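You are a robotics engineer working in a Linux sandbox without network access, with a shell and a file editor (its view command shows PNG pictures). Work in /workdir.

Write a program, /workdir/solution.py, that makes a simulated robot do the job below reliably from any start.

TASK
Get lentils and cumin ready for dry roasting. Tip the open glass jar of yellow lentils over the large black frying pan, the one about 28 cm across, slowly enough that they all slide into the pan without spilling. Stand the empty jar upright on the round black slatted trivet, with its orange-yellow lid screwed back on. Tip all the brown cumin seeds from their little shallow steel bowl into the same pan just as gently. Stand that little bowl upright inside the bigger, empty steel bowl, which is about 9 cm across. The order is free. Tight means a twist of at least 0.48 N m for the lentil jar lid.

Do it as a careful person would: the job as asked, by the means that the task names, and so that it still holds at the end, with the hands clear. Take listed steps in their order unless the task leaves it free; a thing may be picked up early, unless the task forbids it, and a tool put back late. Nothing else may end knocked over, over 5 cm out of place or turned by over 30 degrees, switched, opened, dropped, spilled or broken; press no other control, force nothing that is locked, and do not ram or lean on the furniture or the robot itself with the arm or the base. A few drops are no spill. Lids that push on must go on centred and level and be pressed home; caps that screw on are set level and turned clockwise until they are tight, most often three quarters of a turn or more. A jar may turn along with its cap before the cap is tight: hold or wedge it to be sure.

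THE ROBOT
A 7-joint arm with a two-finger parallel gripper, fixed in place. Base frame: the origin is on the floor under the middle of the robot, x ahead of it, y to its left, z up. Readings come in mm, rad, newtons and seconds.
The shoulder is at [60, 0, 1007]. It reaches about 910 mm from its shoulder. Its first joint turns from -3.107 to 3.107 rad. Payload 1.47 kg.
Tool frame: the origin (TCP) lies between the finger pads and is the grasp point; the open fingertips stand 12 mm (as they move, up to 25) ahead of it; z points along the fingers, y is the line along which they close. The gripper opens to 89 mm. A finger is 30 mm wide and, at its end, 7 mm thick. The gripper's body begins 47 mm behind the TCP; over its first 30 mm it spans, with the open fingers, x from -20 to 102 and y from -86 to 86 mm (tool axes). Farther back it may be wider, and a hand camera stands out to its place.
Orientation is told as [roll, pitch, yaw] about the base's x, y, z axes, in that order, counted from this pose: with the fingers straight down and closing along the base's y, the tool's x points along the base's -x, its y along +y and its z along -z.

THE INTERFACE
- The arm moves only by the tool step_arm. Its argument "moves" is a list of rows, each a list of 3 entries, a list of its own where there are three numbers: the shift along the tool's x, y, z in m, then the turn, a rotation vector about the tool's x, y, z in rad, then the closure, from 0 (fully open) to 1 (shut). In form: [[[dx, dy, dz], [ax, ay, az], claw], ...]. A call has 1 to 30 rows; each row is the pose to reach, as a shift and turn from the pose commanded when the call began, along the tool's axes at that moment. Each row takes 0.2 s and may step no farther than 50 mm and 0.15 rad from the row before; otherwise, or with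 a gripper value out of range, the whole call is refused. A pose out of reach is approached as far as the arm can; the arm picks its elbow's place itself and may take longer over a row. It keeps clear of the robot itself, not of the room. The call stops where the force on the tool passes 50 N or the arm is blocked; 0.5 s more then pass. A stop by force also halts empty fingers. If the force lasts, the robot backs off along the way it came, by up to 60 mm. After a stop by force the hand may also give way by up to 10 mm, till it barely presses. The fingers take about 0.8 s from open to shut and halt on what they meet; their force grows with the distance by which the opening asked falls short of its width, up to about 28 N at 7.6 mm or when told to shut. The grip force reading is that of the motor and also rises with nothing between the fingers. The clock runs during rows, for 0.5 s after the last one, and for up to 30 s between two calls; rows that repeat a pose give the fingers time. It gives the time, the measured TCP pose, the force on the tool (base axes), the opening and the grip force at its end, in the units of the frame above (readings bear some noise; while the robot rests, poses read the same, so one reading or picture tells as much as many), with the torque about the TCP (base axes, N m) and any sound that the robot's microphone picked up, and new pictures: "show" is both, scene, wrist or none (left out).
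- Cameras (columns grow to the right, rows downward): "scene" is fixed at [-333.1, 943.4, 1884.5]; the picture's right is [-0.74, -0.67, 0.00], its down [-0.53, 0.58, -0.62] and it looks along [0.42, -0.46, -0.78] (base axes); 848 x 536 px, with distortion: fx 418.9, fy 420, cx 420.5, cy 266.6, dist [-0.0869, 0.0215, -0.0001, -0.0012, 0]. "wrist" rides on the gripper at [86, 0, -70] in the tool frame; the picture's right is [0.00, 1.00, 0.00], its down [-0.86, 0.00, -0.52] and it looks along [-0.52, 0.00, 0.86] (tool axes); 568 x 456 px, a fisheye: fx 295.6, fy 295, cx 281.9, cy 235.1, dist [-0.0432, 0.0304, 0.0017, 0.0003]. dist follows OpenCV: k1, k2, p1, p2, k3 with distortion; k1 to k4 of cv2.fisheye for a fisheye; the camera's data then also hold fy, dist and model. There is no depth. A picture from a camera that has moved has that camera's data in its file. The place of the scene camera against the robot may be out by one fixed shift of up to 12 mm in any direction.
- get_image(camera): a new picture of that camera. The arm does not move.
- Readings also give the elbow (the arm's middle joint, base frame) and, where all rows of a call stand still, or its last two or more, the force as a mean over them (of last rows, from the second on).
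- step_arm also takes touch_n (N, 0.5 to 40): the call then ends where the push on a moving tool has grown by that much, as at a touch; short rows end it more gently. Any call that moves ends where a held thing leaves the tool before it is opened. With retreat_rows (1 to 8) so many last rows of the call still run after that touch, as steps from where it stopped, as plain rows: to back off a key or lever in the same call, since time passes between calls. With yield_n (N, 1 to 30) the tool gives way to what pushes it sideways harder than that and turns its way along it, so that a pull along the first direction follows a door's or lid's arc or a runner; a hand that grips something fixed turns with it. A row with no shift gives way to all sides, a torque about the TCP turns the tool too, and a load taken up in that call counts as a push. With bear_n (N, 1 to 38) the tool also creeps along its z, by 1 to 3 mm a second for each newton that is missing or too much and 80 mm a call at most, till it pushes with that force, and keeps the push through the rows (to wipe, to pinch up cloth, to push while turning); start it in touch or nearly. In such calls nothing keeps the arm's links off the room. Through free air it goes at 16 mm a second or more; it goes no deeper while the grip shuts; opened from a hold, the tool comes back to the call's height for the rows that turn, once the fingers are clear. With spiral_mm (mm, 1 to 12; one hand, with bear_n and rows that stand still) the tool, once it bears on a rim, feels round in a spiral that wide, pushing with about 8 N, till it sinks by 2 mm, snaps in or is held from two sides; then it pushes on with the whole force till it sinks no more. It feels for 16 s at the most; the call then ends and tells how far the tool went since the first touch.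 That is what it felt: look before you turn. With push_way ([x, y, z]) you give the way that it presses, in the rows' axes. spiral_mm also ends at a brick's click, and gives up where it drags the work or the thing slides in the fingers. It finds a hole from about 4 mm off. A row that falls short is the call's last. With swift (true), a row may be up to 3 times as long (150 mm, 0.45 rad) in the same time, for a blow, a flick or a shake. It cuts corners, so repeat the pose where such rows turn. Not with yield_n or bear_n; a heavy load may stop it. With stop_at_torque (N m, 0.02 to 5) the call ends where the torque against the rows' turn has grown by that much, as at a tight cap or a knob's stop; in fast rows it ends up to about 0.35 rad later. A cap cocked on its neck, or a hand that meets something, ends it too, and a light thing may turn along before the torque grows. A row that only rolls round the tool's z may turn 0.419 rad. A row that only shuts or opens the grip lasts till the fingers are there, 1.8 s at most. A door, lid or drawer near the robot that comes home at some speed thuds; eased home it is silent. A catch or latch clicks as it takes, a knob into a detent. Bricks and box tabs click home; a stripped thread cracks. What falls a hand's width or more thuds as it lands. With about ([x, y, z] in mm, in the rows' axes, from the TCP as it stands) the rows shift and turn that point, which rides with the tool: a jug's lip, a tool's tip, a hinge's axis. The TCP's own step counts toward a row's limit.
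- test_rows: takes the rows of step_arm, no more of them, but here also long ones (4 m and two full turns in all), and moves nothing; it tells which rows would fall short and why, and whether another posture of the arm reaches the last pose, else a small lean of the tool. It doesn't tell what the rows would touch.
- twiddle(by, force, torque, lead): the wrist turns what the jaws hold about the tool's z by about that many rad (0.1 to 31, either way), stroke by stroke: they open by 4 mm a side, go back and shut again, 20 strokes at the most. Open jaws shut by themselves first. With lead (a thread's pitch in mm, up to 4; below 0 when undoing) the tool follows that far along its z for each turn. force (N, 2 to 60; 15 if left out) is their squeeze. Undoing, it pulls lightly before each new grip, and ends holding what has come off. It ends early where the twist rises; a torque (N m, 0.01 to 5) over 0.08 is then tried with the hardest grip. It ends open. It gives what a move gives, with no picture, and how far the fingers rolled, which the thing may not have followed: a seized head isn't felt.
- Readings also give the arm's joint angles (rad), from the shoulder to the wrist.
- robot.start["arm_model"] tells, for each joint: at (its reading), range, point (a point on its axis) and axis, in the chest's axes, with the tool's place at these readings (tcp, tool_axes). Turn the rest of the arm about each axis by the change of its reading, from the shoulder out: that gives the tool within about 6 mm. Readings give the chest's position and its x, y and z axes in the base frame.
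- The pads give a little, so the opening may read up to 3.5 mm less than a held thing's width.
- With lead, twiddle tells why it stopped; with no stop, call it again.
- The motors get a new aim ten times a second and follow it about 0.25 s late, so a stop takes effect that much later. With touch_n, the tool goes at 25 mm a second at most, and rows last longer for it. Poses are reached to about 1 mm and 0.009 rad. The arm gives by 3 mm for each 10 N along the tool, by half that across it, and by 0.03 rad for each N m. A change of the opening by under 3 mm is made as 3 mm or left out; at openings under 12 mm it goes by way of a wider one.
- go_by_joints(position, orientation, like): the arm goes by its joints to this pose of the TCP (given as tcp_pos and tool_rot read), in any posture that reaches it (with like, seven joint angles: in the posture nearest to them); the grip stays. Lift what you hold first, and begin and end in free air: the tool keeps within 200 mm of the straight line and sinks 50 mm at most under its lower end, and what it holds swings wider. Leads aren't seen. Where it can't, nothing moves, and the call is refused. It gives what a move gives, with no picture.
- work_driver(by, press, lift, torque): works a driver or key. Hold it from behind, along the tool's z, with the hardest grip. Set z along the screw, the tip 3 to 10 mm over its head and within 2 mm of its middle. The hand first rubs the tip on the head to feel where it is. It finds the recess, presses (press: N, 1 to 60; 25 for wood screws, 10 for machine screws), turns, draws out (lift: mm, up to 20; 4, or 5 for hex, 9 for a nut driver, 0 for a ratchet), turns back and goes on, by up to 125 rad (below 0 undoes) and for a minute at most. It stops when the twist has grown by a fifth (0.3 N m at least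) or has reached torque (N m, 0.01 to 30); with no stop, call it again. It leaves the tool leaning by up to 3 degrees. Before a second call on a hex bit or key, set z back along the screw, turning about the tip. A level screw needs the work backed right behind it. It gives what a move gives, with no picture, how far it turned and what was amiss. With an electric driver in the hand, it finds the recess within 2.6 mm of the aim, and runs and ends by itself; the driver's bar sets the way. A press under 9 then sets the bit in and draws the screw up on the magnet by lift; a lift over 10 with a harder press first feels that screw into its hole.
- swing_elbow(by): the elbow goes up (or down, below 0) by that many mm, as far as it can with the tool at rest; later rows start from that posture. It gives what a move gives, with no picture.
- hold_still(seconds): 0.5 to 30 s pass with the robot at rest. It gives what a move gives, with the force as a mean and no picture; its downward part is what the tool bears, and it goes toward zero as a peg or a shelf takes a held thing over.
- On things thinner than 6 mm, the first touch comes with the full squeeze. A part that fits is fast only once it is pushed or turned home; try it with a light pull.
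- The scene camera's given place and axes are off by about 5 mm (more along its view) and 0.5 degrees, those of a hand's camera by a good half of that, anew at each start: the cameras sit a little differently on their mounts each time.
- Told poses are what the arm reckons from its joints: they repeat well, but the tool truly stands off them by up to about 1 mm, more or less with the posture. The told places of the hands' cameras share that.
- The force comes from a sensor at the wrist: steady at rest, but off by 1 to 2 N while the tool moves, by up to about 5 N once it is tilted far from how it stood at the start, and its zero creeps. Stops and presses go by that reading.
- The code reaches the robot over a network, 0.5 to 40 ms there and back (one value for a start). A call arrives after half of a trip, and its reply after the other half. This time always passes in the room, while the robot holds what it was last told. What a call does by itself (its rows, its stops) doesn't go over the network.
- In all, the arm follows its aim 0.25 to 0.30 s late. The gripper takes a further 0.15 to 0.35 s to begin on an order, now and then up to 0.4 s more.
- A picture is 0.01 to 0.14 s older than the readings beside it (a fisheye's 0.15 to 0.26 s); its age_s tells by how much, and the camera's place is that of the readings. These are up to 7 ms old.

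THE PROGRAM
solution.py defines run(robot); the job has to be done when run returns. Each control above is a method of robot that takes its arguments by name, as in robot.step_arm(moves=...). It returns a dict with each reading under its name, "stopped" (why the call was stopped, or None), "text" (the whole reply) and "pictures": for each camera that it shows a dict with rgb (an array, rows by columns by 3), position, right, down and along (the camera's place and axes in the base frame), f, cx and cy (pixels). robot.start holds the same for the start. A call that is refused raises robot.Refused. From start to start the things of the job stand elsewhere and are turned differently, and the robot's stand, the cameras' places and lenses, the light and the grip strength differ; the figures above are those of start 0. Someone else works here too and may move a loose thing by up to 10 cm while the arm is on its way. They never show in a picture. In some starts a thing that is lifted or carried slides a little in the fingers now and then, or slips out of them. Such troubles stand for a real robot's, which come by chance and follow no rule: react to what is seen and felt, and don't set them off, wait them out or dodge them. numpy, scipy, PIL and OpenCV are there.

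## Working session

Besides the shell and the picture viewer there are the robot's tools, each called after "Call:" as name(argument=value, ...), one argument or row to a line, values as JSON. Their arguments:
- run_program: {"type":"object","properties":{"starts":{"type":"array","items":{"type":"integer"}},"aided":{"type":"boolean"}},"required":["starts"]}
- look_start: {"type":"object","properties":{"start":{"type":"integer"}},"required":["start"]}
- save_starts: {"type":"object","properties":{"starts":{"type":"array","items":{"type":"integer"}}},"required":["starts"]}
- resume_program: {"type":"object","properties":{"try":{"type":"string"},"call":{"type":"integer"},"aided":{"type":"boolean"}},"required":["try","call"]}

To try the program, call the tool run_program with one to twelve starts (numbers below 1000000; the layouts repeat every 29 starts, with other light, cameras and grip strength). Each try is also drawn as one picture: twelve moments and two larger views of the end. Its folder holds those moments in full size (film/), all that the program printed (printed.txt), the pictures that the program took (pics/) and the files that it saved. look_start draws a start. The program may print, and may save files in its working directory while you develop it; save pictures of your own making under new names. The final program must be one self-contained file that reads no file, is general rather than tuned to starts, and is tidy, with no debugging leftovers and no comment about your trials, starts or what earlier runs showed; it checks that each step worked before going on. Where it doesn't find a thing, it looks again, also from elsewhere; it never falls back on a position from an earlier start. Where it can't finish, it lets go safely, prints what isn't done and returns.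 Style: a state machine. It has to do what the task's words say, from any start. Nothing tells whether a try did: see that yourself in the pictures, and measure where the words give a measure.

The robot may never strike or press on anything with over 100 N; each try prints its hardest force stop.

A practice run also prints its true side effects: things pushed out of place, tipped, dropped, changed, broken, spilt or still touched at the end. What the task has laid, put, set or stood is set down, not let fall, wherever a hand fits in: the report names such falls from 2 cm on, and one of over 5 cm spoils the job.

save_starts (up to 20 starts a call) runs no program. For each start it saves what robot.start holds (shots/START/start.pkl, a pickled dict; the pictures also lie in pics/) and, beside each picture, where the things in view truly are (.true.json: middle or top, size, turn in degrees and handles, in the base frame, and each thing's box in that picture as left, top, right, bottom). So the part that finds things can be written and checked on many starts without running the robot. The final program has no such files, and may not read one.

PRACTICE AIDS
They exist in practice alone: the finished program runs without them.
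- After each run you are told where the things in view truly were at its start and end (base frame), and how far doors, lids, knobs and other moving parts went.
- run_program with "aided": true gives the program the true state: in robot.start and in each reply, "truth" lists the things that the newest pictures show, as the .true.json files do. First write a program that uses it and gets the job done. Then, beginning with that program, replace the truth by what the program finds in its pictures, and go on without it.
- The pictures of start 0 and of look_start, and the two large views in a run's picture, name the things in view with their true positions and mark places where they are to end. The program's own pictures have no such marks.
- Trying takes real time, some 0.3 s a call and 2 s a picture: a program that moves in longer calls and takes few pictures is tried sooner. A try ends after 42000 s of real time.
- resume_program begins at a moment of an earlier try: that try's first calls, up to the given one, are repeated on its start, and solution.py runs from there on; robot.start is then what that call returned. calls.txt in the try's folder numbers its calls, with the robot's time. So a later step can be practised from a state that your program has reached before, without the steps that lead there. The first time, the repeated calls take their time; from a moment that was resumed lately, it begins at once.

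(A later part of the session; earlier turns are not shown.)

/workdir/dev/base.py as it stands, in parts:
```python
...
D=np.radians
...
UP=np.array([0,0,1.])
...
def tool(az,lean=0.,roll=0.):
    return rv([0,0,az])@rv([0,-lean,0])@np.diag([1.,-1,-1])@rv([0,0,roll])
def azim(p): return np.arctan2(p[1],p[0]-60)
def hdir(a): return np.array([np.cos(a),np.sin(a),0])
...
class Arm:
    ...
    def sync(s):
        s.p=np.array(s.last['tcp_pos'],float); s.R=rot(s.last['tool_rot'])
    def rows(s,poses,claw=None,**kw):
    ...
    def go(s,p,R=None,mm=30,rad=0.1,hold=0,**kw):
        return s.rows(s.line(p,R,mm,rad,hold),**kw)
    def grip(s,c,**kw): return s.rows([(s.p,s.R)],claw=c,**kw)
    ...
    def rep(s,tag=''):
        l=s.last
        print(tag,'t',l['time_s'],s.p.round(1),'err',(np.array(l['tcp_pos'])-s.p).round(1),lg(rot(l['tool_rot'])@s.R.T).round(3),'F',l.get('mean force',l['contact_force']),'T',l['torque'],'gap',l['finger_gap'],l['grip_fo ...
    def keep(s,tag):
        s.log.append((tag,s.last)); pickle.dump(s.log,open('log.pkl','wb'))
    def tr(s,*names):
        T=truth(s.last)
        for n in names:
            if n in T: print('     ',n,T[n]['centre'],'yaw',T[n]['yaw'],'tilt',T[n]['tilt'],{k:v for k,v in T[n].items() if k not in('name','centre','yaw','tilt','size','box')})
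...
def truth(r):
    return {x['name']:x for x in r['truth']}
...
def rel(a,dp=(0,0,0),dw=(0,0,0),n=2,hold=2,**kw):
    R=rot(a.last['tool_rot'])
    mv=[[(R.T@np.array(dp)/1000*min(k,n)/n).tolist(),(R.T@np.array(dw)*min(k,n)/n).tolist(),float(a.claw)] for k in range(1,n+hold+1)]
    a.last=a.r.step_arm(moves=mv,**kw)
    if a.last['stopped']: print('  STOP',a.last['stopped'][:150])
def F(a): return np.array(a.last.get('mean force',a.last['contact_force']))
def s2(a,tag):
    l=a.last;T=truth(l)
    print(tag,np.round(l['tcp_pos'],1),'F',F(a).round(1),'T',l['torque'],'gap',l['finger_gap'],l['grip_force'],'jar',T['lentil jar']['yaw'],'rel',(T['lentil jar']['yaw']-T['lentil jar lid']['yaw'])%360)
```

Call:
resume_program(
  try="runs/006_start0",
  call=48,
  aided=true,
)

```text
start 0: the program ran to its end; ended at 171 s after 35 calls; force stops 0; side effects: none; picture: runs/011_start0/film.png
truly, at the start (base frame, mm): lentil jar middle [518.0, 304.0, 976.0], turned 55.0 degrees; frying pan middle [8.0, 699.0, 958.0], turned 135.0 degrees; trivet middle [660.0, 101.0, 924.0], turned 138.0 degrees; cumin bowl middle [337.0, 468.0, 926.0], turned -135.0 degrees; steel serving bowl middle [191.0, 390.0, 935.0], turned 42.0 degrees; lentil jar lid middle [332.0, 332.0, 922.0], turned -45.0 degrees
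truly, at the end (base frame, mm): lentil jar middle [454.0, 242.0, 976.0], turned 29.0 degrees; frying pan middle [8.0, 699.0, 958.0], turned 135.0 degrees; trivet middle [660.0, 101.0, 924.0], turned 138.0 degrees; cumin bowl middle [337.0, 468.0, 926.0], turned -135.0 degrees; steel serving bowl middle [191.0, 390.0, 935.0], turned 42.0 degrees; lentil jar lid middle [454.0, 242.0, 1034.0], turned 147.0 degrees; garam masala cup middle [649.0, 366.0, 937.0], turned -45.0 degrees; salt cup middle [706.0, 336.0, 937.0], turned -45.0 degrees; ground coriander cup middle [647.0, 430.0, 937.0], turned -45.0 degrees; measuring teaspoon middle [524.0, 494.0, 917.0], turned -107.0 degrees; top right drawer unit pan drawer middle [552.0, 298.0, 778.0], slid to 0.0 (shut 0.0, open 475.0); quarter teaspoon middle [482.0, 523.0, 916.0], turned -113.0 degrees; spare spice cup middle [703.0, 400.0, 937.0], turned -45.0 degrees; round spice box middle [703.0, 400.0, 943.0], turned -45.0 degrees; turmeric cup middle [760.0, 370.0, 937.0], turned -45.0 degrees; peppercorns cup middle [701.0, 464.0, 937.0], turned -45.0 degrees
truly, parts that move: top right drawer unit pan drawer slides from 0 (shut) to 475 (open) mm: 0 at the start, 0 to 0 on the way, 0 at the end
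ol; the commanded pose is now the measured one
== rebase 44 [ 453.8  242.2 1073.8] F [-0.2 -0.3  0.1] T [0.04, -0.04, 0.01] gap 43.9 0.1 jar 28.0 rel 241.0
  STOP stopped in row 7: the force on the tool changed by as much as was asked; the commanded pose now lies on the row's line, as far along as the tool got
p [ 454.   242.6 1065.2] F [-0.9 -0.9  3.1] T [0.02, 0.01, -0.01] gap 43.9 0.1 jar 28.0 rel 241.0
p [ 454.   242.6 1065.1] F [-2.  -1.4  6.3] T [-0.01, 0.01, 0.0] gap 44.5 0.1 jar 28.0 rel 241.0
p [ 454.1  242.7 1065. ] F [-3.  -2.  10.3] T [-0.03, 0.06, 0.01] gap 44.7 1.6 jar 29.0 rel 242.0
p [ 454.2  242.8 1064.8] F [-3.7 -2.6 13.6] T [-0.04, 0.11, 0.01] gap 45.2 2.5 jar 29.0 rel 242.0
p [ 454.2  242.7 1064.6] F [-4.5 -3.  16.5] T [-0.07, 0.14, 0.01] gap 45.5 3.3 jar 29.0 rel 242.0
p [ 453.8  242.4 1064.4] F [-4.6 -3.1 19.4] T [-0.05, 0.14, 0.01] gap 46.0 4.6 jar 29.0 rel 242.0
== quick 34 [ 453.3  242.6 1074. ] F [-0.1 -0.5 -0.4] T [0.07, -0.04, 0.01] gap 34.1 0.1 jar 29.0 rel 242.0
  STOP stopped in row 7: the force on the tool changed by as much as was asked; the commanded pose now lies on the row's line, as far along as the tool got
p [ 453.2  243.6 1065.4] F [-3.9 -0.8 18.9] T [0.0, 0.19, -0.02] gap 34.8 3.8 jar 29.0 rel 242.0
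h [ 453.1  243.6 1066.3] F [-4.  -1.1 19.4] T [0.04, 0.21, -0.02] gap 30.4 2.9 jar 29.0 rel 242.0
h [ 453.1  243.6 1066.3] F [-4.  -1.1 19.4] T [0.01, 0.2, -0.01] gap 30.4 2.9 jar 29.0 rel 242.0
h [ 453.1  243.6 1066.3] F [-4.  -1.1 19.4] T [0.02, 0.24, 0.01] gap 30.4 2.9 jar 29.0 rel 242.0
  STOP stopped in row 4: the held thing left the tool; the commanded pose is now the measured one
== rebase 52 [ 453.6  241.7 1073.7] F [-0.  -0.3 -0.2] T [0.03, -0.01, 0.01] gap 51.5 0.1 jar 29.0 rel 242.0
  STOP stopped in row 8: the force on the tool changed by as much as was asked; the commanded pose now lies on the row's line, as far along as the tool got
p [ 453.9  242.3 1064.3] F [-0.8 -0.9  3.1] T [0.07, 0.02, 0.02] gap 51.5 0.7 jar 29.0 rel 242.0
p [ 453.8  242.4 1064.1] F [-1.7 -1.3  6.2] T [0.05, 0.04, 0.02] gap 52.0 0.7 jar 29.0 rel 242.0
p [ 453.7  242.5 1063.9] F [-2.8 -2.  10.8] T [0.02, 0.09, 0.01] gap 52.5 1.7 jar 29.0 rel 242.0
p [ 453.9  242.8 1063.6] F [-3.8 -2.4 13.8] T [-0.03, 0.09, 0.02] gap 52.8 3.4 jar 29.0 rel 242.0
p [ 454.1  242.6 1063.5] F [-5.1 -2.4 16.8] T [-0.01, 0.17, 0.01] gap 53.3 4.4 jar 29.0 rel 242.0
p [ 453.9  242.8 1063.3] F [-5.5 -3.3 19.8] T [-0.06, 0.17, 0.01] gap 53.6 5.4 jar 29.0 rel 242.0
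```

```bash
cd /workdir; head -9 runs/011_start0/printed.txt | cut -c1-170; python3 - <<'E'
import cv2,glob,numpy as np
fs=sorted(glob.glob('runs/011_start0/pics/*wrist.png'))[-6:]+sorted(glob.glob('runs/010_start0/film/*.png'))[:0]
ims=[cv2.resize(cv2.imread(f)[200:456,60:508],None,fx=1.4,fy=1.4,interpolation=cv2.INTER_CUBIC) for f in (fs[0],fs[1],fs[3])]
cv2.imwrite('view/a.png',np.hstack(ims))
E
```

```text
== quick 44 [ 453.8  240.7 1074.2] F [-0.5 -0.2 -0.3] T [0.03, -0.05, 0.0] gap 43.9 0.0 jar 28.0 rel 241.0
  STOP stopped in row 8: the force on the tool changed by as much as was asked; the commanded pose now lies on the row's line, as far along as the tool got
p [ 454.1  240.3 1061.9] F [-2.2 -1.5 14.9] T [0.02, 0.05, 0.05] gap 53.6 3.7 jar 28.0 rel 241.0
h [ 454.   240.7 1064.8] F [-2.2 -2.  17.9] T [-0.07, 0.14, 0.03] gap 43.7 5.0 jar 28.0 rel 241.0
h [ 454.   240.9 1065. ] F [-1.6 -2.  17.7] T [-0.09, 0.1, 0.03] gap 42.4 3.3 jar 28.0 rel 241.0
h [ 454.   240.9 1065. ] F [-1.6 -2.  17.7] T [-0.11, 0.12, 0.03] gap 42.4 3.7 jar 28.0 rel 241.0
  STOP stopped in row 4: the held thing left the tool; the commanded pose is now the measured one
== rebase 44 [ 453.8  242.2 1073.8] F [-0.2 -0.3  0.1] T [0.04, -0.04, 0.01] gap 43.9 0.1 jar 28.0 rel 241.0
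  STOP stopped in row 7: the force on the tool changed by as much as was asked; the commanded pose now lies on the row's line, as far along as the tool got
```

View /workdir/view/a.png

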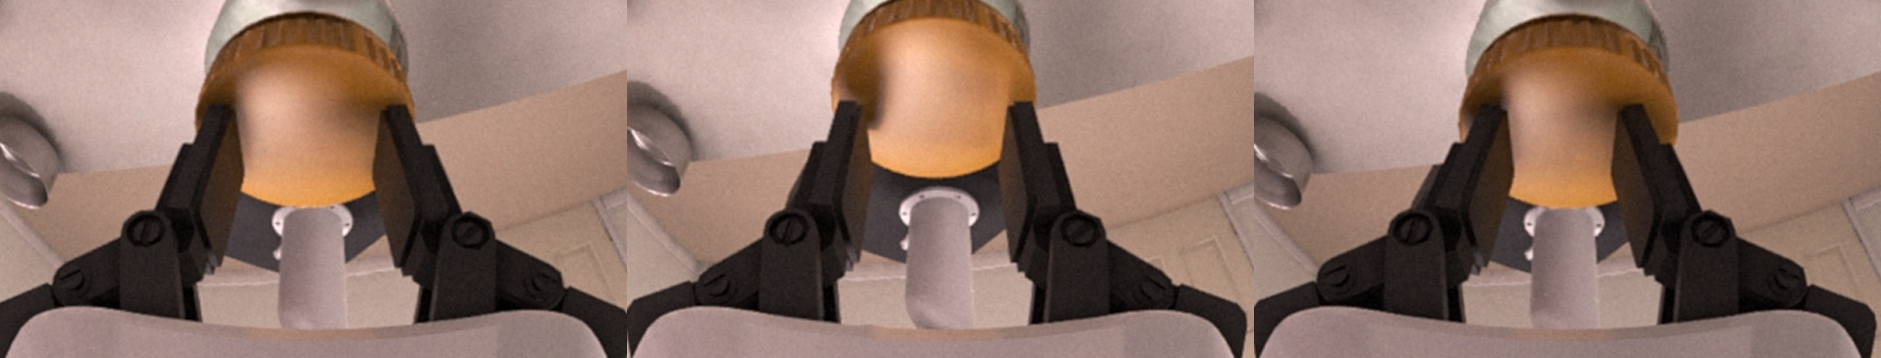

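```bash
cd /workdir; cat > dev/e10.py <<'E'
def run(robot):
    a=Arm(robot); a.claw=1.
    rel(a,(0,0,8)); a.claw=0; rel(a); rel(a,(0,0,35)); a.sync()
    az=azim(a.p)
    j=np.array(truth(a.last)['lentil jar lid']['centre'])
    a.go([j[0],j[1],1074],tool(az,0,-D(20)),rad=0.14,hold=3,claw=1-46/89); s2(a,'above')
    f0=F(a); t0=np.array(a.last['torque'])
    rel(a,(0,0,-16),n=8,hold=0,touch_n=4)
    def step(n,turn=0,**kw):
        a.claw=1-(a.last['finger_gap']+0.3)/89
        f=F(a)-f0; t=np.array(a.last['torque'])-t0
        dz=np.clip((n-f[2])*.6,-4,4)
        rel(a,np.array([f[0]*.3,f[1]*.3,-dz]),(t[0]*.02,t[1]*.02,-turn),**kw)
    for k in range(10):
        step(45,n=1,hold=1); s2(a,'p')
    for k in range(7):
        step(45,D(5),n=1,hold=0); s2(a,'t')
E
cat dev/base.py dev/e10.py > solution.py
```

```text
(no output)
```

Call:
resume_program(
  try="runs/006_start0",
  call=48,
  aided=true,
)

```text
start 0: the program crashed; ended at 133 s after 5 calls; force stops 0; side effects: lentil jar/cap is still touched; picture: runs/012_start0/film.png
truly, at the start (base frame, mm): lentil jar middle [518.0, 304.0, 976.0], turned 55.0 degrees; frying pan middle [8.0, 699.0, 958.0], turned 135.0 degrees; trivet middle [660.0, 101.0, 924.0], turned 138.0 degrees; cumin bowl middle [337.0, 468.0, 926.0], turned -135.0 degrees; steel serving bowl middle [191.0, 390.0, 935.0], turned 42.0 degrees; lentil jar lid middle [332.0, 332.0, 922.0], turned -45.0 degrees
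truly, at the end (base frame, mm): lentil jar middle [454.0, 241.0, 976.0], turned 28.0 degrees; frying pan middle [8.0, 699.0, 958.0], turned 135.0 degrees; trivet middle [660.0, 101.0, 924.0], turned 138.0 degrees; cumin bowl middle [337.0, 468.0, 926.0], turned -135.0 degrees; steel serving bowl middle [191.0, 390.0, 935.0], turned 42.0 degrees; lentil jar lid middle [454.0, 241.0, 1034.0], turned 147.0 degrees; garam masala cup middle [649.0, 366.0, 937.0], turned -45.0 degrees; salt cup middle [706.0, 336.0, 937.0], turned -45.0 degrees; ground coriander cup middle [647.0, 430.0, 937.0], turned -45.0 degrees; top right drawer unit pan drawer middle [552.0, 298.0, 778.0], slid to 0.0 (shut 0.0, open 475.0); measuring teaspoon middle [524.0, 494.0, 917.0], turned -107.0 degrees; quarter teaspoon middle [482.0, 523.0, 916.0], turned -113.0 degrees; spare spice cup middle [703.0, 400.0, 937.0], turned -45.0 degrees; round spice box middle [703.0, 400.0, 943.0], turned -45.0 degrees; turmeric cup middle [760.0, 370.0, 937.0], turned -45.0 degrees; peppercorns cup middle [701.0, 464.0, 937.0], turned -45.0 degrees
truly, parts that move: top right drawer unit pan drawer slides from 0 (shut) to 475 (open) mm: 0 at the start, 0 to 0 on the way, 0 at the end
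above [ 453.7  241.1 1074.2] F [-0.3 -0.5 -0.2] T [0.08, -0.04, 0.01] gap 46.0 0.0 jar 28.0 rel 241.0
  STOP stopped in row 8: the force on the tool changed by as much as was asked; the commanded pose now lies on the row's line, as far along as the tool got
Traceback (most recent call last):
  File "solution.py", line 108, in run
    step(45,n=1,hold=1); s2(a,'p')
    ~~~~^^^^^^^^^^^^^^^
TypeError: run.<locals>.step() got multiple values for argument 'n'
```

```bash
cd /workdir; sed -i 's/def step(n,turn/def step(N,turn/; s/np.clip((n-f/np.clip((N-f/' dev/e10.py; cat dev/base.py dev/e10.py > solution.py
```

```text
(no output)
```

Call:
resume_program(
  try="runs/006_start0",
  call=48,
  aided=true,
)

```text
start 0: the program crashed; ended at 150 s after 18 calls; force stops 0; side effects: lentil jar/cap is still touched; picture: runs/013_start0/film.png
truly, at the start (base frame, mm): lentil jar middle [518.0, 304.0, 976.0], turned 55.0 degrees; frying pan middle [8.0, 699.0, 958.0], turned 135.0 degrees; trivet middle [660.0, 101.0, 924.0], turned 138.0 degrees; cumin bowl middle [337.0, 468.0, 926.0], turned -135.0 degrees; steel serving bowl middle [191.0, 390.0, 935.0], turned 42.0 degrees; lentil jar lid middle [332.0, 332.0, 922.0], turned -45.0 degrees
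truly, at the end (base frame, mm): lentil jar middle [455.0, 243.0, 976.0], turned 25.0 degrees; frying pan middle [8.0, 699.0, 958.0], turned 135.0 degrees; trivet middle [660.0, 101.0, 924.0], turned 138.0 degrees; cumin bowl middle [337.0, 468.0, 926.0], turned -135.0 degrees; steel serving bowl middle [191.0, 390.0, 935.0], turned 42.0 degrees; lentil jar lid middle [455.0, 243.0, 1034.0], turned 143.0 degrees; garam masala cup middle [649.0, 366.0, 937.0], turned -45.0 degrees; top right drawer unit pan drawer middle [552.0, 298.0, 778.0], slid to 0.0 (shut 0.0, open 475.0); salt cup middle [706.0, 336.0, 937.0], turned -45.0 degrees; ground coriander cup middle [647.0, 430.0, 937.0], turned -45.0 degrees; measuring teaspoon middle [524.0, 494.0, 917.0], turned -107.0 degrees; quarter teaspoon middle [482.0, 523.0, 916.0], turned -113.0 degrees; spare spice cup middle [703.0, 400.0, 937.0], turned -45.0 degrees; round spice box middle [703.0, 400.0, 943.0], turned -45.0 degrees; turmeric cup middle [760.0, 370.0, 937.0], turned -45.0 degrees; peppercorns cup middle [701.0, 464.0, 937.0], turned -45.0 degrees
truly, parts that move: top right drawer unit pan drawer slides from 0 (shut) to 475 (open) mm: 0 at the start, 0 to 0 on the way, 0 at the end
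above [ 453.7  241.1 1074.2] F [-0.3 -0.5 -0.2] T [0.08, -0.04, 0.01] gap 46.0 0.0 jar 28.0 rel 241.0
  STOP stopped in row 8: the force on the tool changed by as much as was asked; the commanded pose now lies on the row's line, as far along as the tool got
p [ 454.   240.9 1064.8] F [-1.2 -0.9  6.3] T [-0.01, 0.06, 0.02] gap 46.0 1.0 jar 28.0 rel 241.0
p [ 453.9  241.  1064.5] F [-1.  -0.5 11.5] T [0.04, 0.07, 0.02] gap 46.3 1.8 jar 28.0 rel 241.0
p [ 453.6  240.9 1064.4] F [-1.9 -1.1 16.4] T [0.0, 0.12, 0.02] gap 47.3 3.7 jar 28.0 rel 241.0
p [ 453.8  240.8 1064.1] F [-1.4 -2.1 21.9] T [0.01, 0.08, 0.02] gap 48.1 5.4 jar 28.0 rel 241.0
p [ 453.9  240.7 1063.9] F [-3.1 -2.  27.7] T [0.02, 0.21, 0.02] gap 48.9 7.2 jar 28.0 rel 241.0
p [ 453.9  240.8 1064.1] F [-2.5 -2.6 33.9] T [-0.05, 0.15, 0.03] gap 47.3 9.3 jar 28.0 rel 241.0
p [ 453.8  241.2 1062.5] F [-2.7 -1.  36.3] T [0.02, 0.12, -0.01] gap 53.3 13.1 jar 28.0 rel 241.0
p [ 451.3  240.5 1042. ] F [ 0.4  1.4 13.7] T [0.04, -0.07, 0.0] gap 66.8 6.1 jar 29.0 rel 242.0
p [ 450.9  239.7 1035.9] F [-1.4 -1.  10.7] T [0.03, -0.02, 0.0] gap 75.1 6.1 jar 29.0 rel 242.0
p [ 450.4  239.5 1032.2] F [-1.  -0.7 10.1] T [0.03, -0.02, 0.02] gap 83.7 6.0 jar 28.0 rel 241.0
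t [ 450.4  239.9 1028.4] F [0.6 0.5 9.7] T [0.04, 0.0, 0.01] gap 87.1 6.7 jar 28.0 rel 241.0
t [ 451.3  240.4 1025.7] F [-0.1 -0.4 10.7] T [-0.03, -0.06, 0.02] gap 91.3 6.7 jar 25.0 rel 242.0
Traceback (most recent call last):
  File "solution.py", line 110, in run
    step(45,D(5),n=1,hold=0); s2(a,'t')
    ~~~~^^^^^^^^^^^^^^^^^^^^
  File "solution.py", line 106, in step
    rel(a,np.array([f[0]*.3,f[1]*.3,-dz]),(t[0]*.02,t[1]*.02,-turn),**kw)
    ~~~^^^^^^^^^^^^^^^^^^^^^^^^^^^^^^^^^^^^^^^^^^^^^^^^^^^^^^^^^^^^^^^^^^
  File "solution.py", line 88, in rel
    a.last=a.r.step_arm(moves=mv,**kw)
           ~~~~~~~~~~~~^^^^^^^^^^^^^^^
Refused: -0.02921348314606731 is not a number from 0 to 1
```

```bash
cd /workdir; cat > dev/e10.py <<'E'
def run(robot):
    a=Arm(robot); a.claw=1.
    rel(a,(0,0,8)); a.claw=0; rel(a); rel(a,(0,0,35)); a.sync()
    az=azim(a.p)
    for gap in (18,32):
        j=np.array(truth(a.last)['lentil jar lid']['centre'])
        a.go([j[0],j[1],1075],tool(az,0,-D(20)),rad=0.14,hold=3,claw=1-gap/89); s2(a,'above')
        f0=F(a); t0=np.array(a.last['torque'])
        rel(a,(0,0,-16),n=8,hold=0,touch_n=4)
        def step(N,turn=0,**kw):
            a.claw=1-min(a.last['finger_gap']+0.9,45)/89
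            f=F(a)-f0; t=np.array(a.last['torque'])-t0
            dz=np.clip((N-f[2])*.6,-5,5)
            rel(a,np.array([f[0]*.3,f[1]*.3,-dz]),(t[0]*.02,t[1]*.02,-turn),**kw)
        for k in range(7):
            step(45,n=1,hold=1); s2(a,'p')
        for k in range(5):
            step(45,D(5),n=1,hold=0); s2(a,'t')
        rel(a,(0,0,40)); rel(a,(0,0,10)); a.sync()
E
cat dev/base.py dev/e10.py > solution.py
```

```text
(no output)
```

Call:
resume_program(
  try="runs/006_start0",
  call=48,
  aided=true,
)

```text
start 0: the program ran to its end; ended at 167 s after 35 calls; force stops 0; side effects: lentil jar/cap is still touched; picture: runs/014_start0/film.png
truly, at the start (base frame, mm): lentil jar middle [518.0, 304.0, 976.0], turned 55.0 degrees; frying pan middle [8.0, 699.0, 958.0], turned 135.0 degrees; trivet middle [660.0, 101.0, 924.0], turned 138.0 degrees; cumin bowl middle [337.0, 468.0, 926.0], turned -135.0 degrees; steel serving bowl middle [191.0, 390.0, 935.0], turned 42.0 degrees; lentil jar lid middle [332.0, 332.0, 922.0], turned -45.0 degrees
truly, at the end (base frame, mm): lentil jar middle [454.0, 240.0, 976.0], turned 16.0 degrees; frying pan middle [8.0, 699.0, 958.0], turned 135.0 degrees; trivet middle [660.0, 101.0, 924.0], turned 138.0 degrees; cumin bowl middle [337.0, 468.0, 926.0], turned -135.0 degrees; steel serving bowl middle [191.0, 390.0, 935.0], turned 42.0 degrees; lentil jar lid middle [454.0, 240.0, 1034.0], turned 123.0 degrees; garam masala cup middle [649.0, 366.0, 937.0], turned -45.0 degrees; salt cup middle [706.0, 336.0, 937.0], turned -45.0 degrees; ground coriander cup middle [647.0, 430.0, 937.0], turned -45.0 degrees; top right drawer unit pan drawer middle [552.0, 298.0, 778.0], slid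 to 0.0 (shut 0.0, open 475.0); measuring teaspoon middle [524.0, 494.0, 917.0], turned -107.0 degrees; quarter teaspoon middle [482.0, 523.0, 916.0], turned -113.0 degrees; spare spice cup middle [703.0, 400.0, 937.0], turned -45.0 degrees; round spice box middle [703.0, 400.0, 943.0], turned -45.0 degrees; turmeric cup middle [760.0, 370.0, 937.0], turned -45.0 degrees; peppercorns cup middle [701.0, 464.0, 937.0], turned -45.0 degrees
truly, parts that move: top right drawer unit pan drawer slides from 0 (shut) to 475 (open) mm: 0 at the start, 0 to 0 on the way, 0 at the end
8  240.8 1066.3] F [-4.  -2.7 22.1] T [-0.04, 0.1, 0.11] gap 17.9 1.4 jar 28.0 rel 241.0
p [ 453.2  241.3 1066.2] F [-1.5 -0.9 26.9] T [-0.07, 0.05, 0.03] gap 18.5 2.1 jar 28.0 rel 241.0
p [ 453.2  241.2 1066.1] F [-3.4 -1.5 34.4] T [-0.1, 0.19, 0.03] gap 18.7 2.8 jar 28.0 rel 241.0
p [ 453.   241.5 1065.9] F [-3.3 -2.5 41.2] T [-0.08, 0.14, 0.01] gap 19.2 4.6 jar 28.0 rel 241.0
p [ 452.7  241.7 1065.9] F [-1.8 -1.1 43.8] T [-0.16, 0.14, 0.0] gap 19.2 4.9 jar 28.0 rel 241.0
t [ 452.8  241.8 1065.8] F [-0.4 -0.6 44.8] T [-0.09, -0.03, 0.27] gap 19.2 5.6 jar 28.0 rel 245.0
t [ 452.8  242.1 1066. ] F [-0.6 -1.1 44.9] T [-0.06, -0.03, 0.46] gap 19.5 5.4 jar 28.0 rel 250.0
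t [ 452.9  242.3 1066. ] F [-1.8 -0.5 45. ] T [-0.05, 0.01, 0.62] gap 19.5 5.3 jar 27.0 rel 253.0
t [ 453.   241.7 1065.9] F [ 1.5  0.  44.5] T [-0.12, -0.07, 0.52] gap 19.5 4.9 jar 23.0 rel 254.0
t [ 453.1  242.2 1065.8] F [-0.7 -0.6 44.5] T [-0.04, -0.13, 0.49] gap 20.0 6.1 jar 18.0 rel 253.0
above [ 453.4  240.7 1075.8] F [-0.3 -0.4  0.1] T [0.05, -0.02, 0.01] gap 32.5 0.1 jar 18.0 rel 253.0
  STOP stopped in row 8: the force on the tool changed by as much as was asked; the commanded pose now lies on the row's line, as far along as the tool got
p [ 453.8  240.8 1066.1] F [-2.3 -1.8  7.5] T [0.02, 0.06, 0.02] gap 32.5 0.5 jar 18.0 rel 253.0
p [ 453.7  240.6 1065.8] F [-2.7 -1.6 14.3] T [-0.02, 0.13, 0.01] gap 33.3 1.5 jar 18.0 rel 253.0
p [ 453.   240.8 1065.8] F [-2.7 -2.5 20.6] T [-0.1, 0.15, 0.02] gap 33.5 3.1 jar 18.0 rel 253.0
p [ 453.3  240.6 1065.6] F [-2.8 -1.8 27.3] T [-0.07, 0.24, 0.03] gap 34.3 4.6 jar 18.0 rel 253.0
p [ 453.2  240.7 1065.3] F [-2.7 -2.8 34.4] T [-0.05, 0.2, 0.02] gap 35.1 6.9 jar 18.0 rel 253.0
p [ 453.1  241.  1064.7] F [-1.4 -0.5 40.1] T [-0.11, 0.11, 0.0] gap 37.7 9.6 jar 18.0 rel 253.0
p [ 455.2  239.4 1061.2] F [ 0.3 -2.7 39. ] T [-0.2, -0.06, 0.08] gap 45.5 15.1 jar 18.0 rel 253.0
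t [ 451.2  239.2 1037.1] F [ 1.4  2.  10.7] T [0.05, 0.03, 0.02] gap 65.3 9.9 jar 17.0 rel 253.0
t [ 451.3  239.2 1032.2] F [-0.3 -0.2  9.7] T [0.06, -0.04, 0.02] gap 68.4 8.0 jar 17.0 rel 254.0
t [ 451.1  239.3 1025.8] F [-0.2  0.6  8.6] T [0.01, -0.06, 0.02] gap 70.5 5.2 jar 17.0 rel 254.0
t [ 451.   239.4 1020.8] F [ 0.5 -1.3  9.1] T [0.07, -0.05, 0.08] gap 71.5 3.3 jar 17.0 rel 254.0
t [ 451.5  240.2 1019.4] F [-2.6 -1.2 14.4] T [0.1, -0.18, 0.09] gap 72.0 2.5 jar 16.0 rel 253.0
  STOP stopped in row 4: the held thing left the tool; the commanded pose is now the measured one
```

```bash
cd /workdir; cat > dev/e11.py <<'E'
def run(robot):
    a=Arm(robot); a.claw=0.
    c=np.array([337,468,915.]); az=azim(c); lean=D(55); R=tool(az,lean)
    a.go(a.p+UP*60)
    a.go(c+UP*200-hdir(az)*60,R); a.rep('over')
    g=c+UP*27.5-hdir(az)*8
    a.go(g-R[:,2]*70,hold=2,show='wrist',claw=1-80/89); a.keep('cumin')
    a.go(g,mm=8,hold=2,show='both'); a.keep('cumin'); a.rep('at')
    a.grip(1.); a.rep('grip'); a.tr('cumin bowl')
    a.go(g+UP*60,mm=10,hold=2,show='wrist'); a.rep('lift'); a.tr('cumin bowl'); a.keep('cuminheld')
    pc=np.array([70,637,915.]); paz=azim(pc); axis=R.T@UP
    a.go(pc+UP*150+hdir(paz)*20+hdir(paz+np.pi/2)*-20,tool(paz,lean),hold=2); a.rep('over')
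    p0=a.p.copy()
    for r0,r1 in ((0,90),(90,105),(105,120),(120,135),(135,150),(150,165)):
        ps=[]
        for r in np.arange(r0+1.5,r1+.1,1.5) if r0 else np.arange(3,91,3):
            Rr=tool(paz,lean+D(25)*min(1,r/90),-D(r))
            ps.append((p0,Rr))
        a.rows(ps+ps[-1:]*3,show='wrist'); a.rep('roll %d tilt %.0f'%(r1,np.degrees(np.arccos((a.R@axis)[2])))); a.keep('pour'); a.tr('cumin bowl')
    a.rows([(p0,tool(paz,lean+D(25)*min(1,r/90),-D(r))) for r in np.arange(159,-1,-6.6)],show='both'); a.rep('upright')
    a.go(g+UP*100,R); a.go(g+UP*6,hold=3); a.go(g-UP*5,mm=2,touch_n=3); a.rep('down'); a.tr('cumin bowl')
    a.grip(1-80/89); a.go(a.p-R[:,2]*60); a.tr('cumin bowl')
    a.go(c+UP*120,tool(az),hold=2,show='wrist',claw=1-20/89); a.keep('cumin'); a.tr('cumin bowl'); a.rep('top')
E
cat dev/base.py dev/e11.py > solution.py
```

```text
(no output)
```

Call:
resume_program(
  try="runs/005_start0",
  call=22,
  aided=true,
)

```text
start 0: the program ran to its end; ended at 118 s after 21 calls; force stops 0; side effects: none; picture: runs/015_start0/film.png
truly, at the start (base frame, mm): lentil jar middle [518.0, 304.0, 976.0], turned 55.0 degrees; frying pan middle [8.0, 699.0, 958.0], turned 135.0 degrees; trivet middle [660.0, 101.0, 924.0], turned 138.0 degrees; cumin bowl middle [337.0, 468.0, 926.0], turned -135.0 degrees; steel serving bowl middle [191.0, 390.0, 935.0], turned 42.0 degrees; lentil jar lid middle [332.0, 332.0, 922.0], turned -45.0 degrees
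truly, at the end (base frame, mm): lentil jar middle [449.0, 240.0, 976.0], turned 52.0 degrees; frying pan middle [8.0, 699.0, 958.0], turned 135.0 degrees; trivet middle [660.0, 101.0, 924.0], turned 138.0 degrees; cumin bowl middle [336.0, 469.0, 926.0], turned -135.0 degrees; steel serving bowl middle [191.0, 390.0, 935.0], turned 42.0 degrees; lentil jar lid middle [332.0, 332.0, 922.0], turned -45.0 degrees; dried chilli middle [359.0, 597.0, 922.0], turned -31.0 degrees; quarter teaspoon middle [482.0, 523.0, 916.0], turned -113.0 degrees; dried chilli middle [402.0, 627.0, 922.0], turned 73.0 degrees; chilli plate middle [371.0, 633.0, 923.0], turned -45.0 degrees; dried chilli middle [370.0, 646.0, 923.0], turned -149.0 degrees; dried chilli middle [349.0, 663.0, 922.0], turned 35.0 degrees; measuring teaspoon middle [524.0, 494.0, 917.0], turned -107.0 degrees; hing pot middle [509.0, 686.0, 943.0], turned -37.0 degrees; hing pot lid middle [554.0, 658.0, 921.0], turned -45.0 degrees; ground coriander cup middle [647.0, 430.0, 937.0], turned -45.0 degrees
truly, parts that move: front right knob turns from 0 (shut) to 180 (open) degrees: 0 at the start, 0 to 0 on the way, 0 at the end; front right coil turns from 0 (shut) to 100 (open) degrees: -0 at the start, -0 to -0 on the way, -0 at the end; back right knob turns from 0 (shut) to 180 (open) degrees: 0 at the start, 0 to 0 on the way, 0 at the end; top right drawer unit pan drawer slides from 0 (shut) to 475 (open) mm: 0 at the start, 0 to 0 on the way, 0 at the end; back left knob turns from 0 (shut) to 180 (open) degrees: 0 at the start, 0 to 0 on the way, 0 at the end
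 [0.001 0.003 0.007] F [-1.1, -0.47, -1.6] T [0.23, -0.02, -0.19] gap 59.5 27.6 q [1.68, 0.32, -0.22, 2.22, -0.15, -0.79, -1.67]
      cumin bowl [98.0, 672.0, 1066.0] yaw -53.0 tilt 96 {'foot_top_z': [1032.0, 1099.0]}
roll 120 tilt 108 t 90.5 [  90.3  656.7 1065. ] err [-2.3 -1.8  1.3] [0.008 0.005 0.009] F [-1.07, -0.33, -1.58] T [0.21, -0.01, -0.16] gap 59.5 27.8 q [1.73, 0.33, -0.28, 2.21, -0.16, -0.8, -1.91]
      cumin bowl [96.0, 673.0, 1068.0] yaw -52.0 tilt 108 {'foot_top_z': [1030.0, 1106.0]}
roll 135 tilt 118 t 93.7 [  90.3  656.7 1065. ] err [-1.7 -1.4  1.3] [0.002 0.005 0.003] F [-0.94, -0.18, -1.53] T [0.23, -0.01, -0.15] gap 59.5 27.6 q [1.78, 0.33, -0.34, 2.21, -0.16, -0.8, -2.15]
      cumin bowl [96.0, 674.0, 1070.0] yaw -53.0 tilt 118 {'foot_top_z': [1029.0, 1111.0]}
roll 150 tilt 127 t 96.8 [  90.3  656.7 1065. ] err [-2.  -1.8  0.9] [0.001 0.001 0.002] F [-0.8, -0.47, -1.43] T [0.18, -0.02, -0.13] gap 59.5 27.8 q [1.88, 0.34, -0.45, 2.21, -0.18, -0.8, -2.36]
      cumin bowl [93.0, 673.0, 1071.0] yaw -56.0 tilt 127 {'foot_top_z': [1030.0, 1112.0]}
roll 165 tilt 133 t 100.0 [  90.3  656.7 1065. ] err [-1.6 -1.8  1.1] [0.002 0.003 0.003] F [-1.07, -0.6, -1.54] T [0.21, -0.02, -0.18] gap 59.5 27.9 q [1.92, 0.35, -0.51, 2.21, -0.2, -0.81, -2.59]
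      cumin bowl [91.0, 674.0, 1072.0] yaw -62.0 tilt 133 {'foot_top_z': [1033.0, 1111.0]}
upright t 105.6 [  90.3  656.7 1065. ] err [-1.9 -1.8  1.5] [0.004 0.002 0.007] F [-0.6, -0.4, -1.0] T [0.12, -0.04, -0.07] gap 59.5 28.3 q [1.22, 0.14, 0.32, 2.09, 0.02, -0.05, -0.08]
   >> ["stopped in row 6: the force on the tool changed by as much as was asked; the commanded pose now lies on the row's line, as far along as the tool got"]
   resync stopped in row 6: the force on the tool changed by as much as was asked; the commanded pose now lies on the row's line, as far along as the tool got [-1.2  0.1  5.5]
down t 112.0 [331.7 461.2 943. ] err [0. 0. 0.] [0. 0. 0.] F [-1.0, -0.6, -0.4] T [0.14, -0.14, -0.07] gap 59.5 27.4 q [1.26, 0.06, -0.24, 2.63, -0.05, -0.51, 0.05]
      cumin bowl [336.0, 469.0, 926.0] yaw -135.0 tilt 0 {'foot_top_z': [915.0, 937.0]}
      cumin bowl [336.0, 469.0, 926.0] yaw -135.0 tilt 0 {'foot_top_z': [915.0, 937.0]}
      cumin bowl [336.0, 469.0, 926.0] yaw -135.0 tilt 0 {'foot_top_z': [915.0, 937.0]}
top t 117.5 [ 337.  468. 1035.] err [0.3 0.1 0.6] [-0.006 -0.001  0.   ] F [-0.46, -0.71, 0.03] T [0.08, -0.07, 0.01] gap 20.0 0.0 q [0.83, 0.24, 0.23, 1.56, -0.06, 1.36, 0.04]
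```

```bash
cd /workdir; head -8 runs/015_start0/printed.txt | cut -c1-200; tail -3 runs/015_start0/calls.txt; python3 - <<'E'
import cv2,glob,numpy as np
fs=sorted(glob.glob('runs/015_start0/pics/*wrist.png'))[-11:]
ims=[cv2.imread(fs[i]) for i in (0,2,4,5,6,7,8,10)]
s=cv2.imread(sorted(glob.glob('runs/015_start0/pics/*scene.png'))[-1])[230:420,290:527]
ims.append(cv2.resize(s,(568,456),interpolation=cv2.INTER_CUBIC))
cv2.imwrite('view/a.png',np.vstack([np.hstack(ims[i:i+3]) for i in (0,3,6)]))
E
```

```text
over t 64.4 [ 306.4  416.4 1115. ] err [-0.3  0.   0.5] [-0.001  0.002  0.005] F [-1.1, -0.3, -0.8] T [0.12, -0.14, -0.08] gap 88.9 0.1 q [0.84, -0.53, 0.23, 2.56, 0.44, 0.15, -0.34]
at t 69.1 [332.9 461.1 942.5] err [-1.6 -0.   0.4] [-0.002  0.003  0.005] F [-0.67, -0.05, -0.92] T [0.09, -0.09, -0.06] gap 80.1 0.0 q [1.54, 0.07, -0.53, 2.63, -0.1, -0.5, 0.1]
grip t 71.2 [332.9 461.1 942.5] err [-1.6 -0.1  0.5] [-0.002  0.003  0.005] F [-0.59, -0.13, -0.79] T [0.1, -0.1, -0.07] gap 59.5 27.6 q [1.54, 0.07, -0.53, 2.63, -0.09, -0.5, 0.09]
      cumin bowl [336.0, 469.0, 926.0] yaw -135.0 tilt 0 {'foot_top_z': [915.0, 937.0]}
lift t 73.3 [ 332.9  461.1 1002.5] err [-0.8 -0.7  0.2] [-0.001  0.002  0.005] F [-0.62, -0.29, -1.27] T [0.13, -0.12, -0.07] gap 59.5 27.8 q [1.47, -0.13, -0.36, 2.59, 0.3, -0.3, -0.28]
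      cumin bowl [337.0, 468.0, 985.0] yaw -135.0 tilt 0 {'foot_top_z': [975.0, 996.0]}
over t 76.5 [  90.3  656.7 1065. ] err [-2.5 -1.7  0.8] [0.003 0.004 0.002] F [-0.85, 0.13, -0.99] T [0.16, -0.04, -0.07] gap 59.5 27.7 q [1.22, 0.14, 0.31, 2.09, -0.02, -0.04, -0.03]
roll 90 tilt 84 t 84.2 [  90.3  656.7 1065. ] err [-2.1 -1.7  1.2] [0.004 0.002 0.002] F [-1.0, -0.22, -1.71] T [0.23, -0.01, -0.17] gap 59.5 28.0 q [1.65, 0.32, -0.17, 2.22, -0.12, -0.79, -1.45]
41 113.4 s step_arm
42 114.6 s step_arm
43 117.5 s step_arm
```

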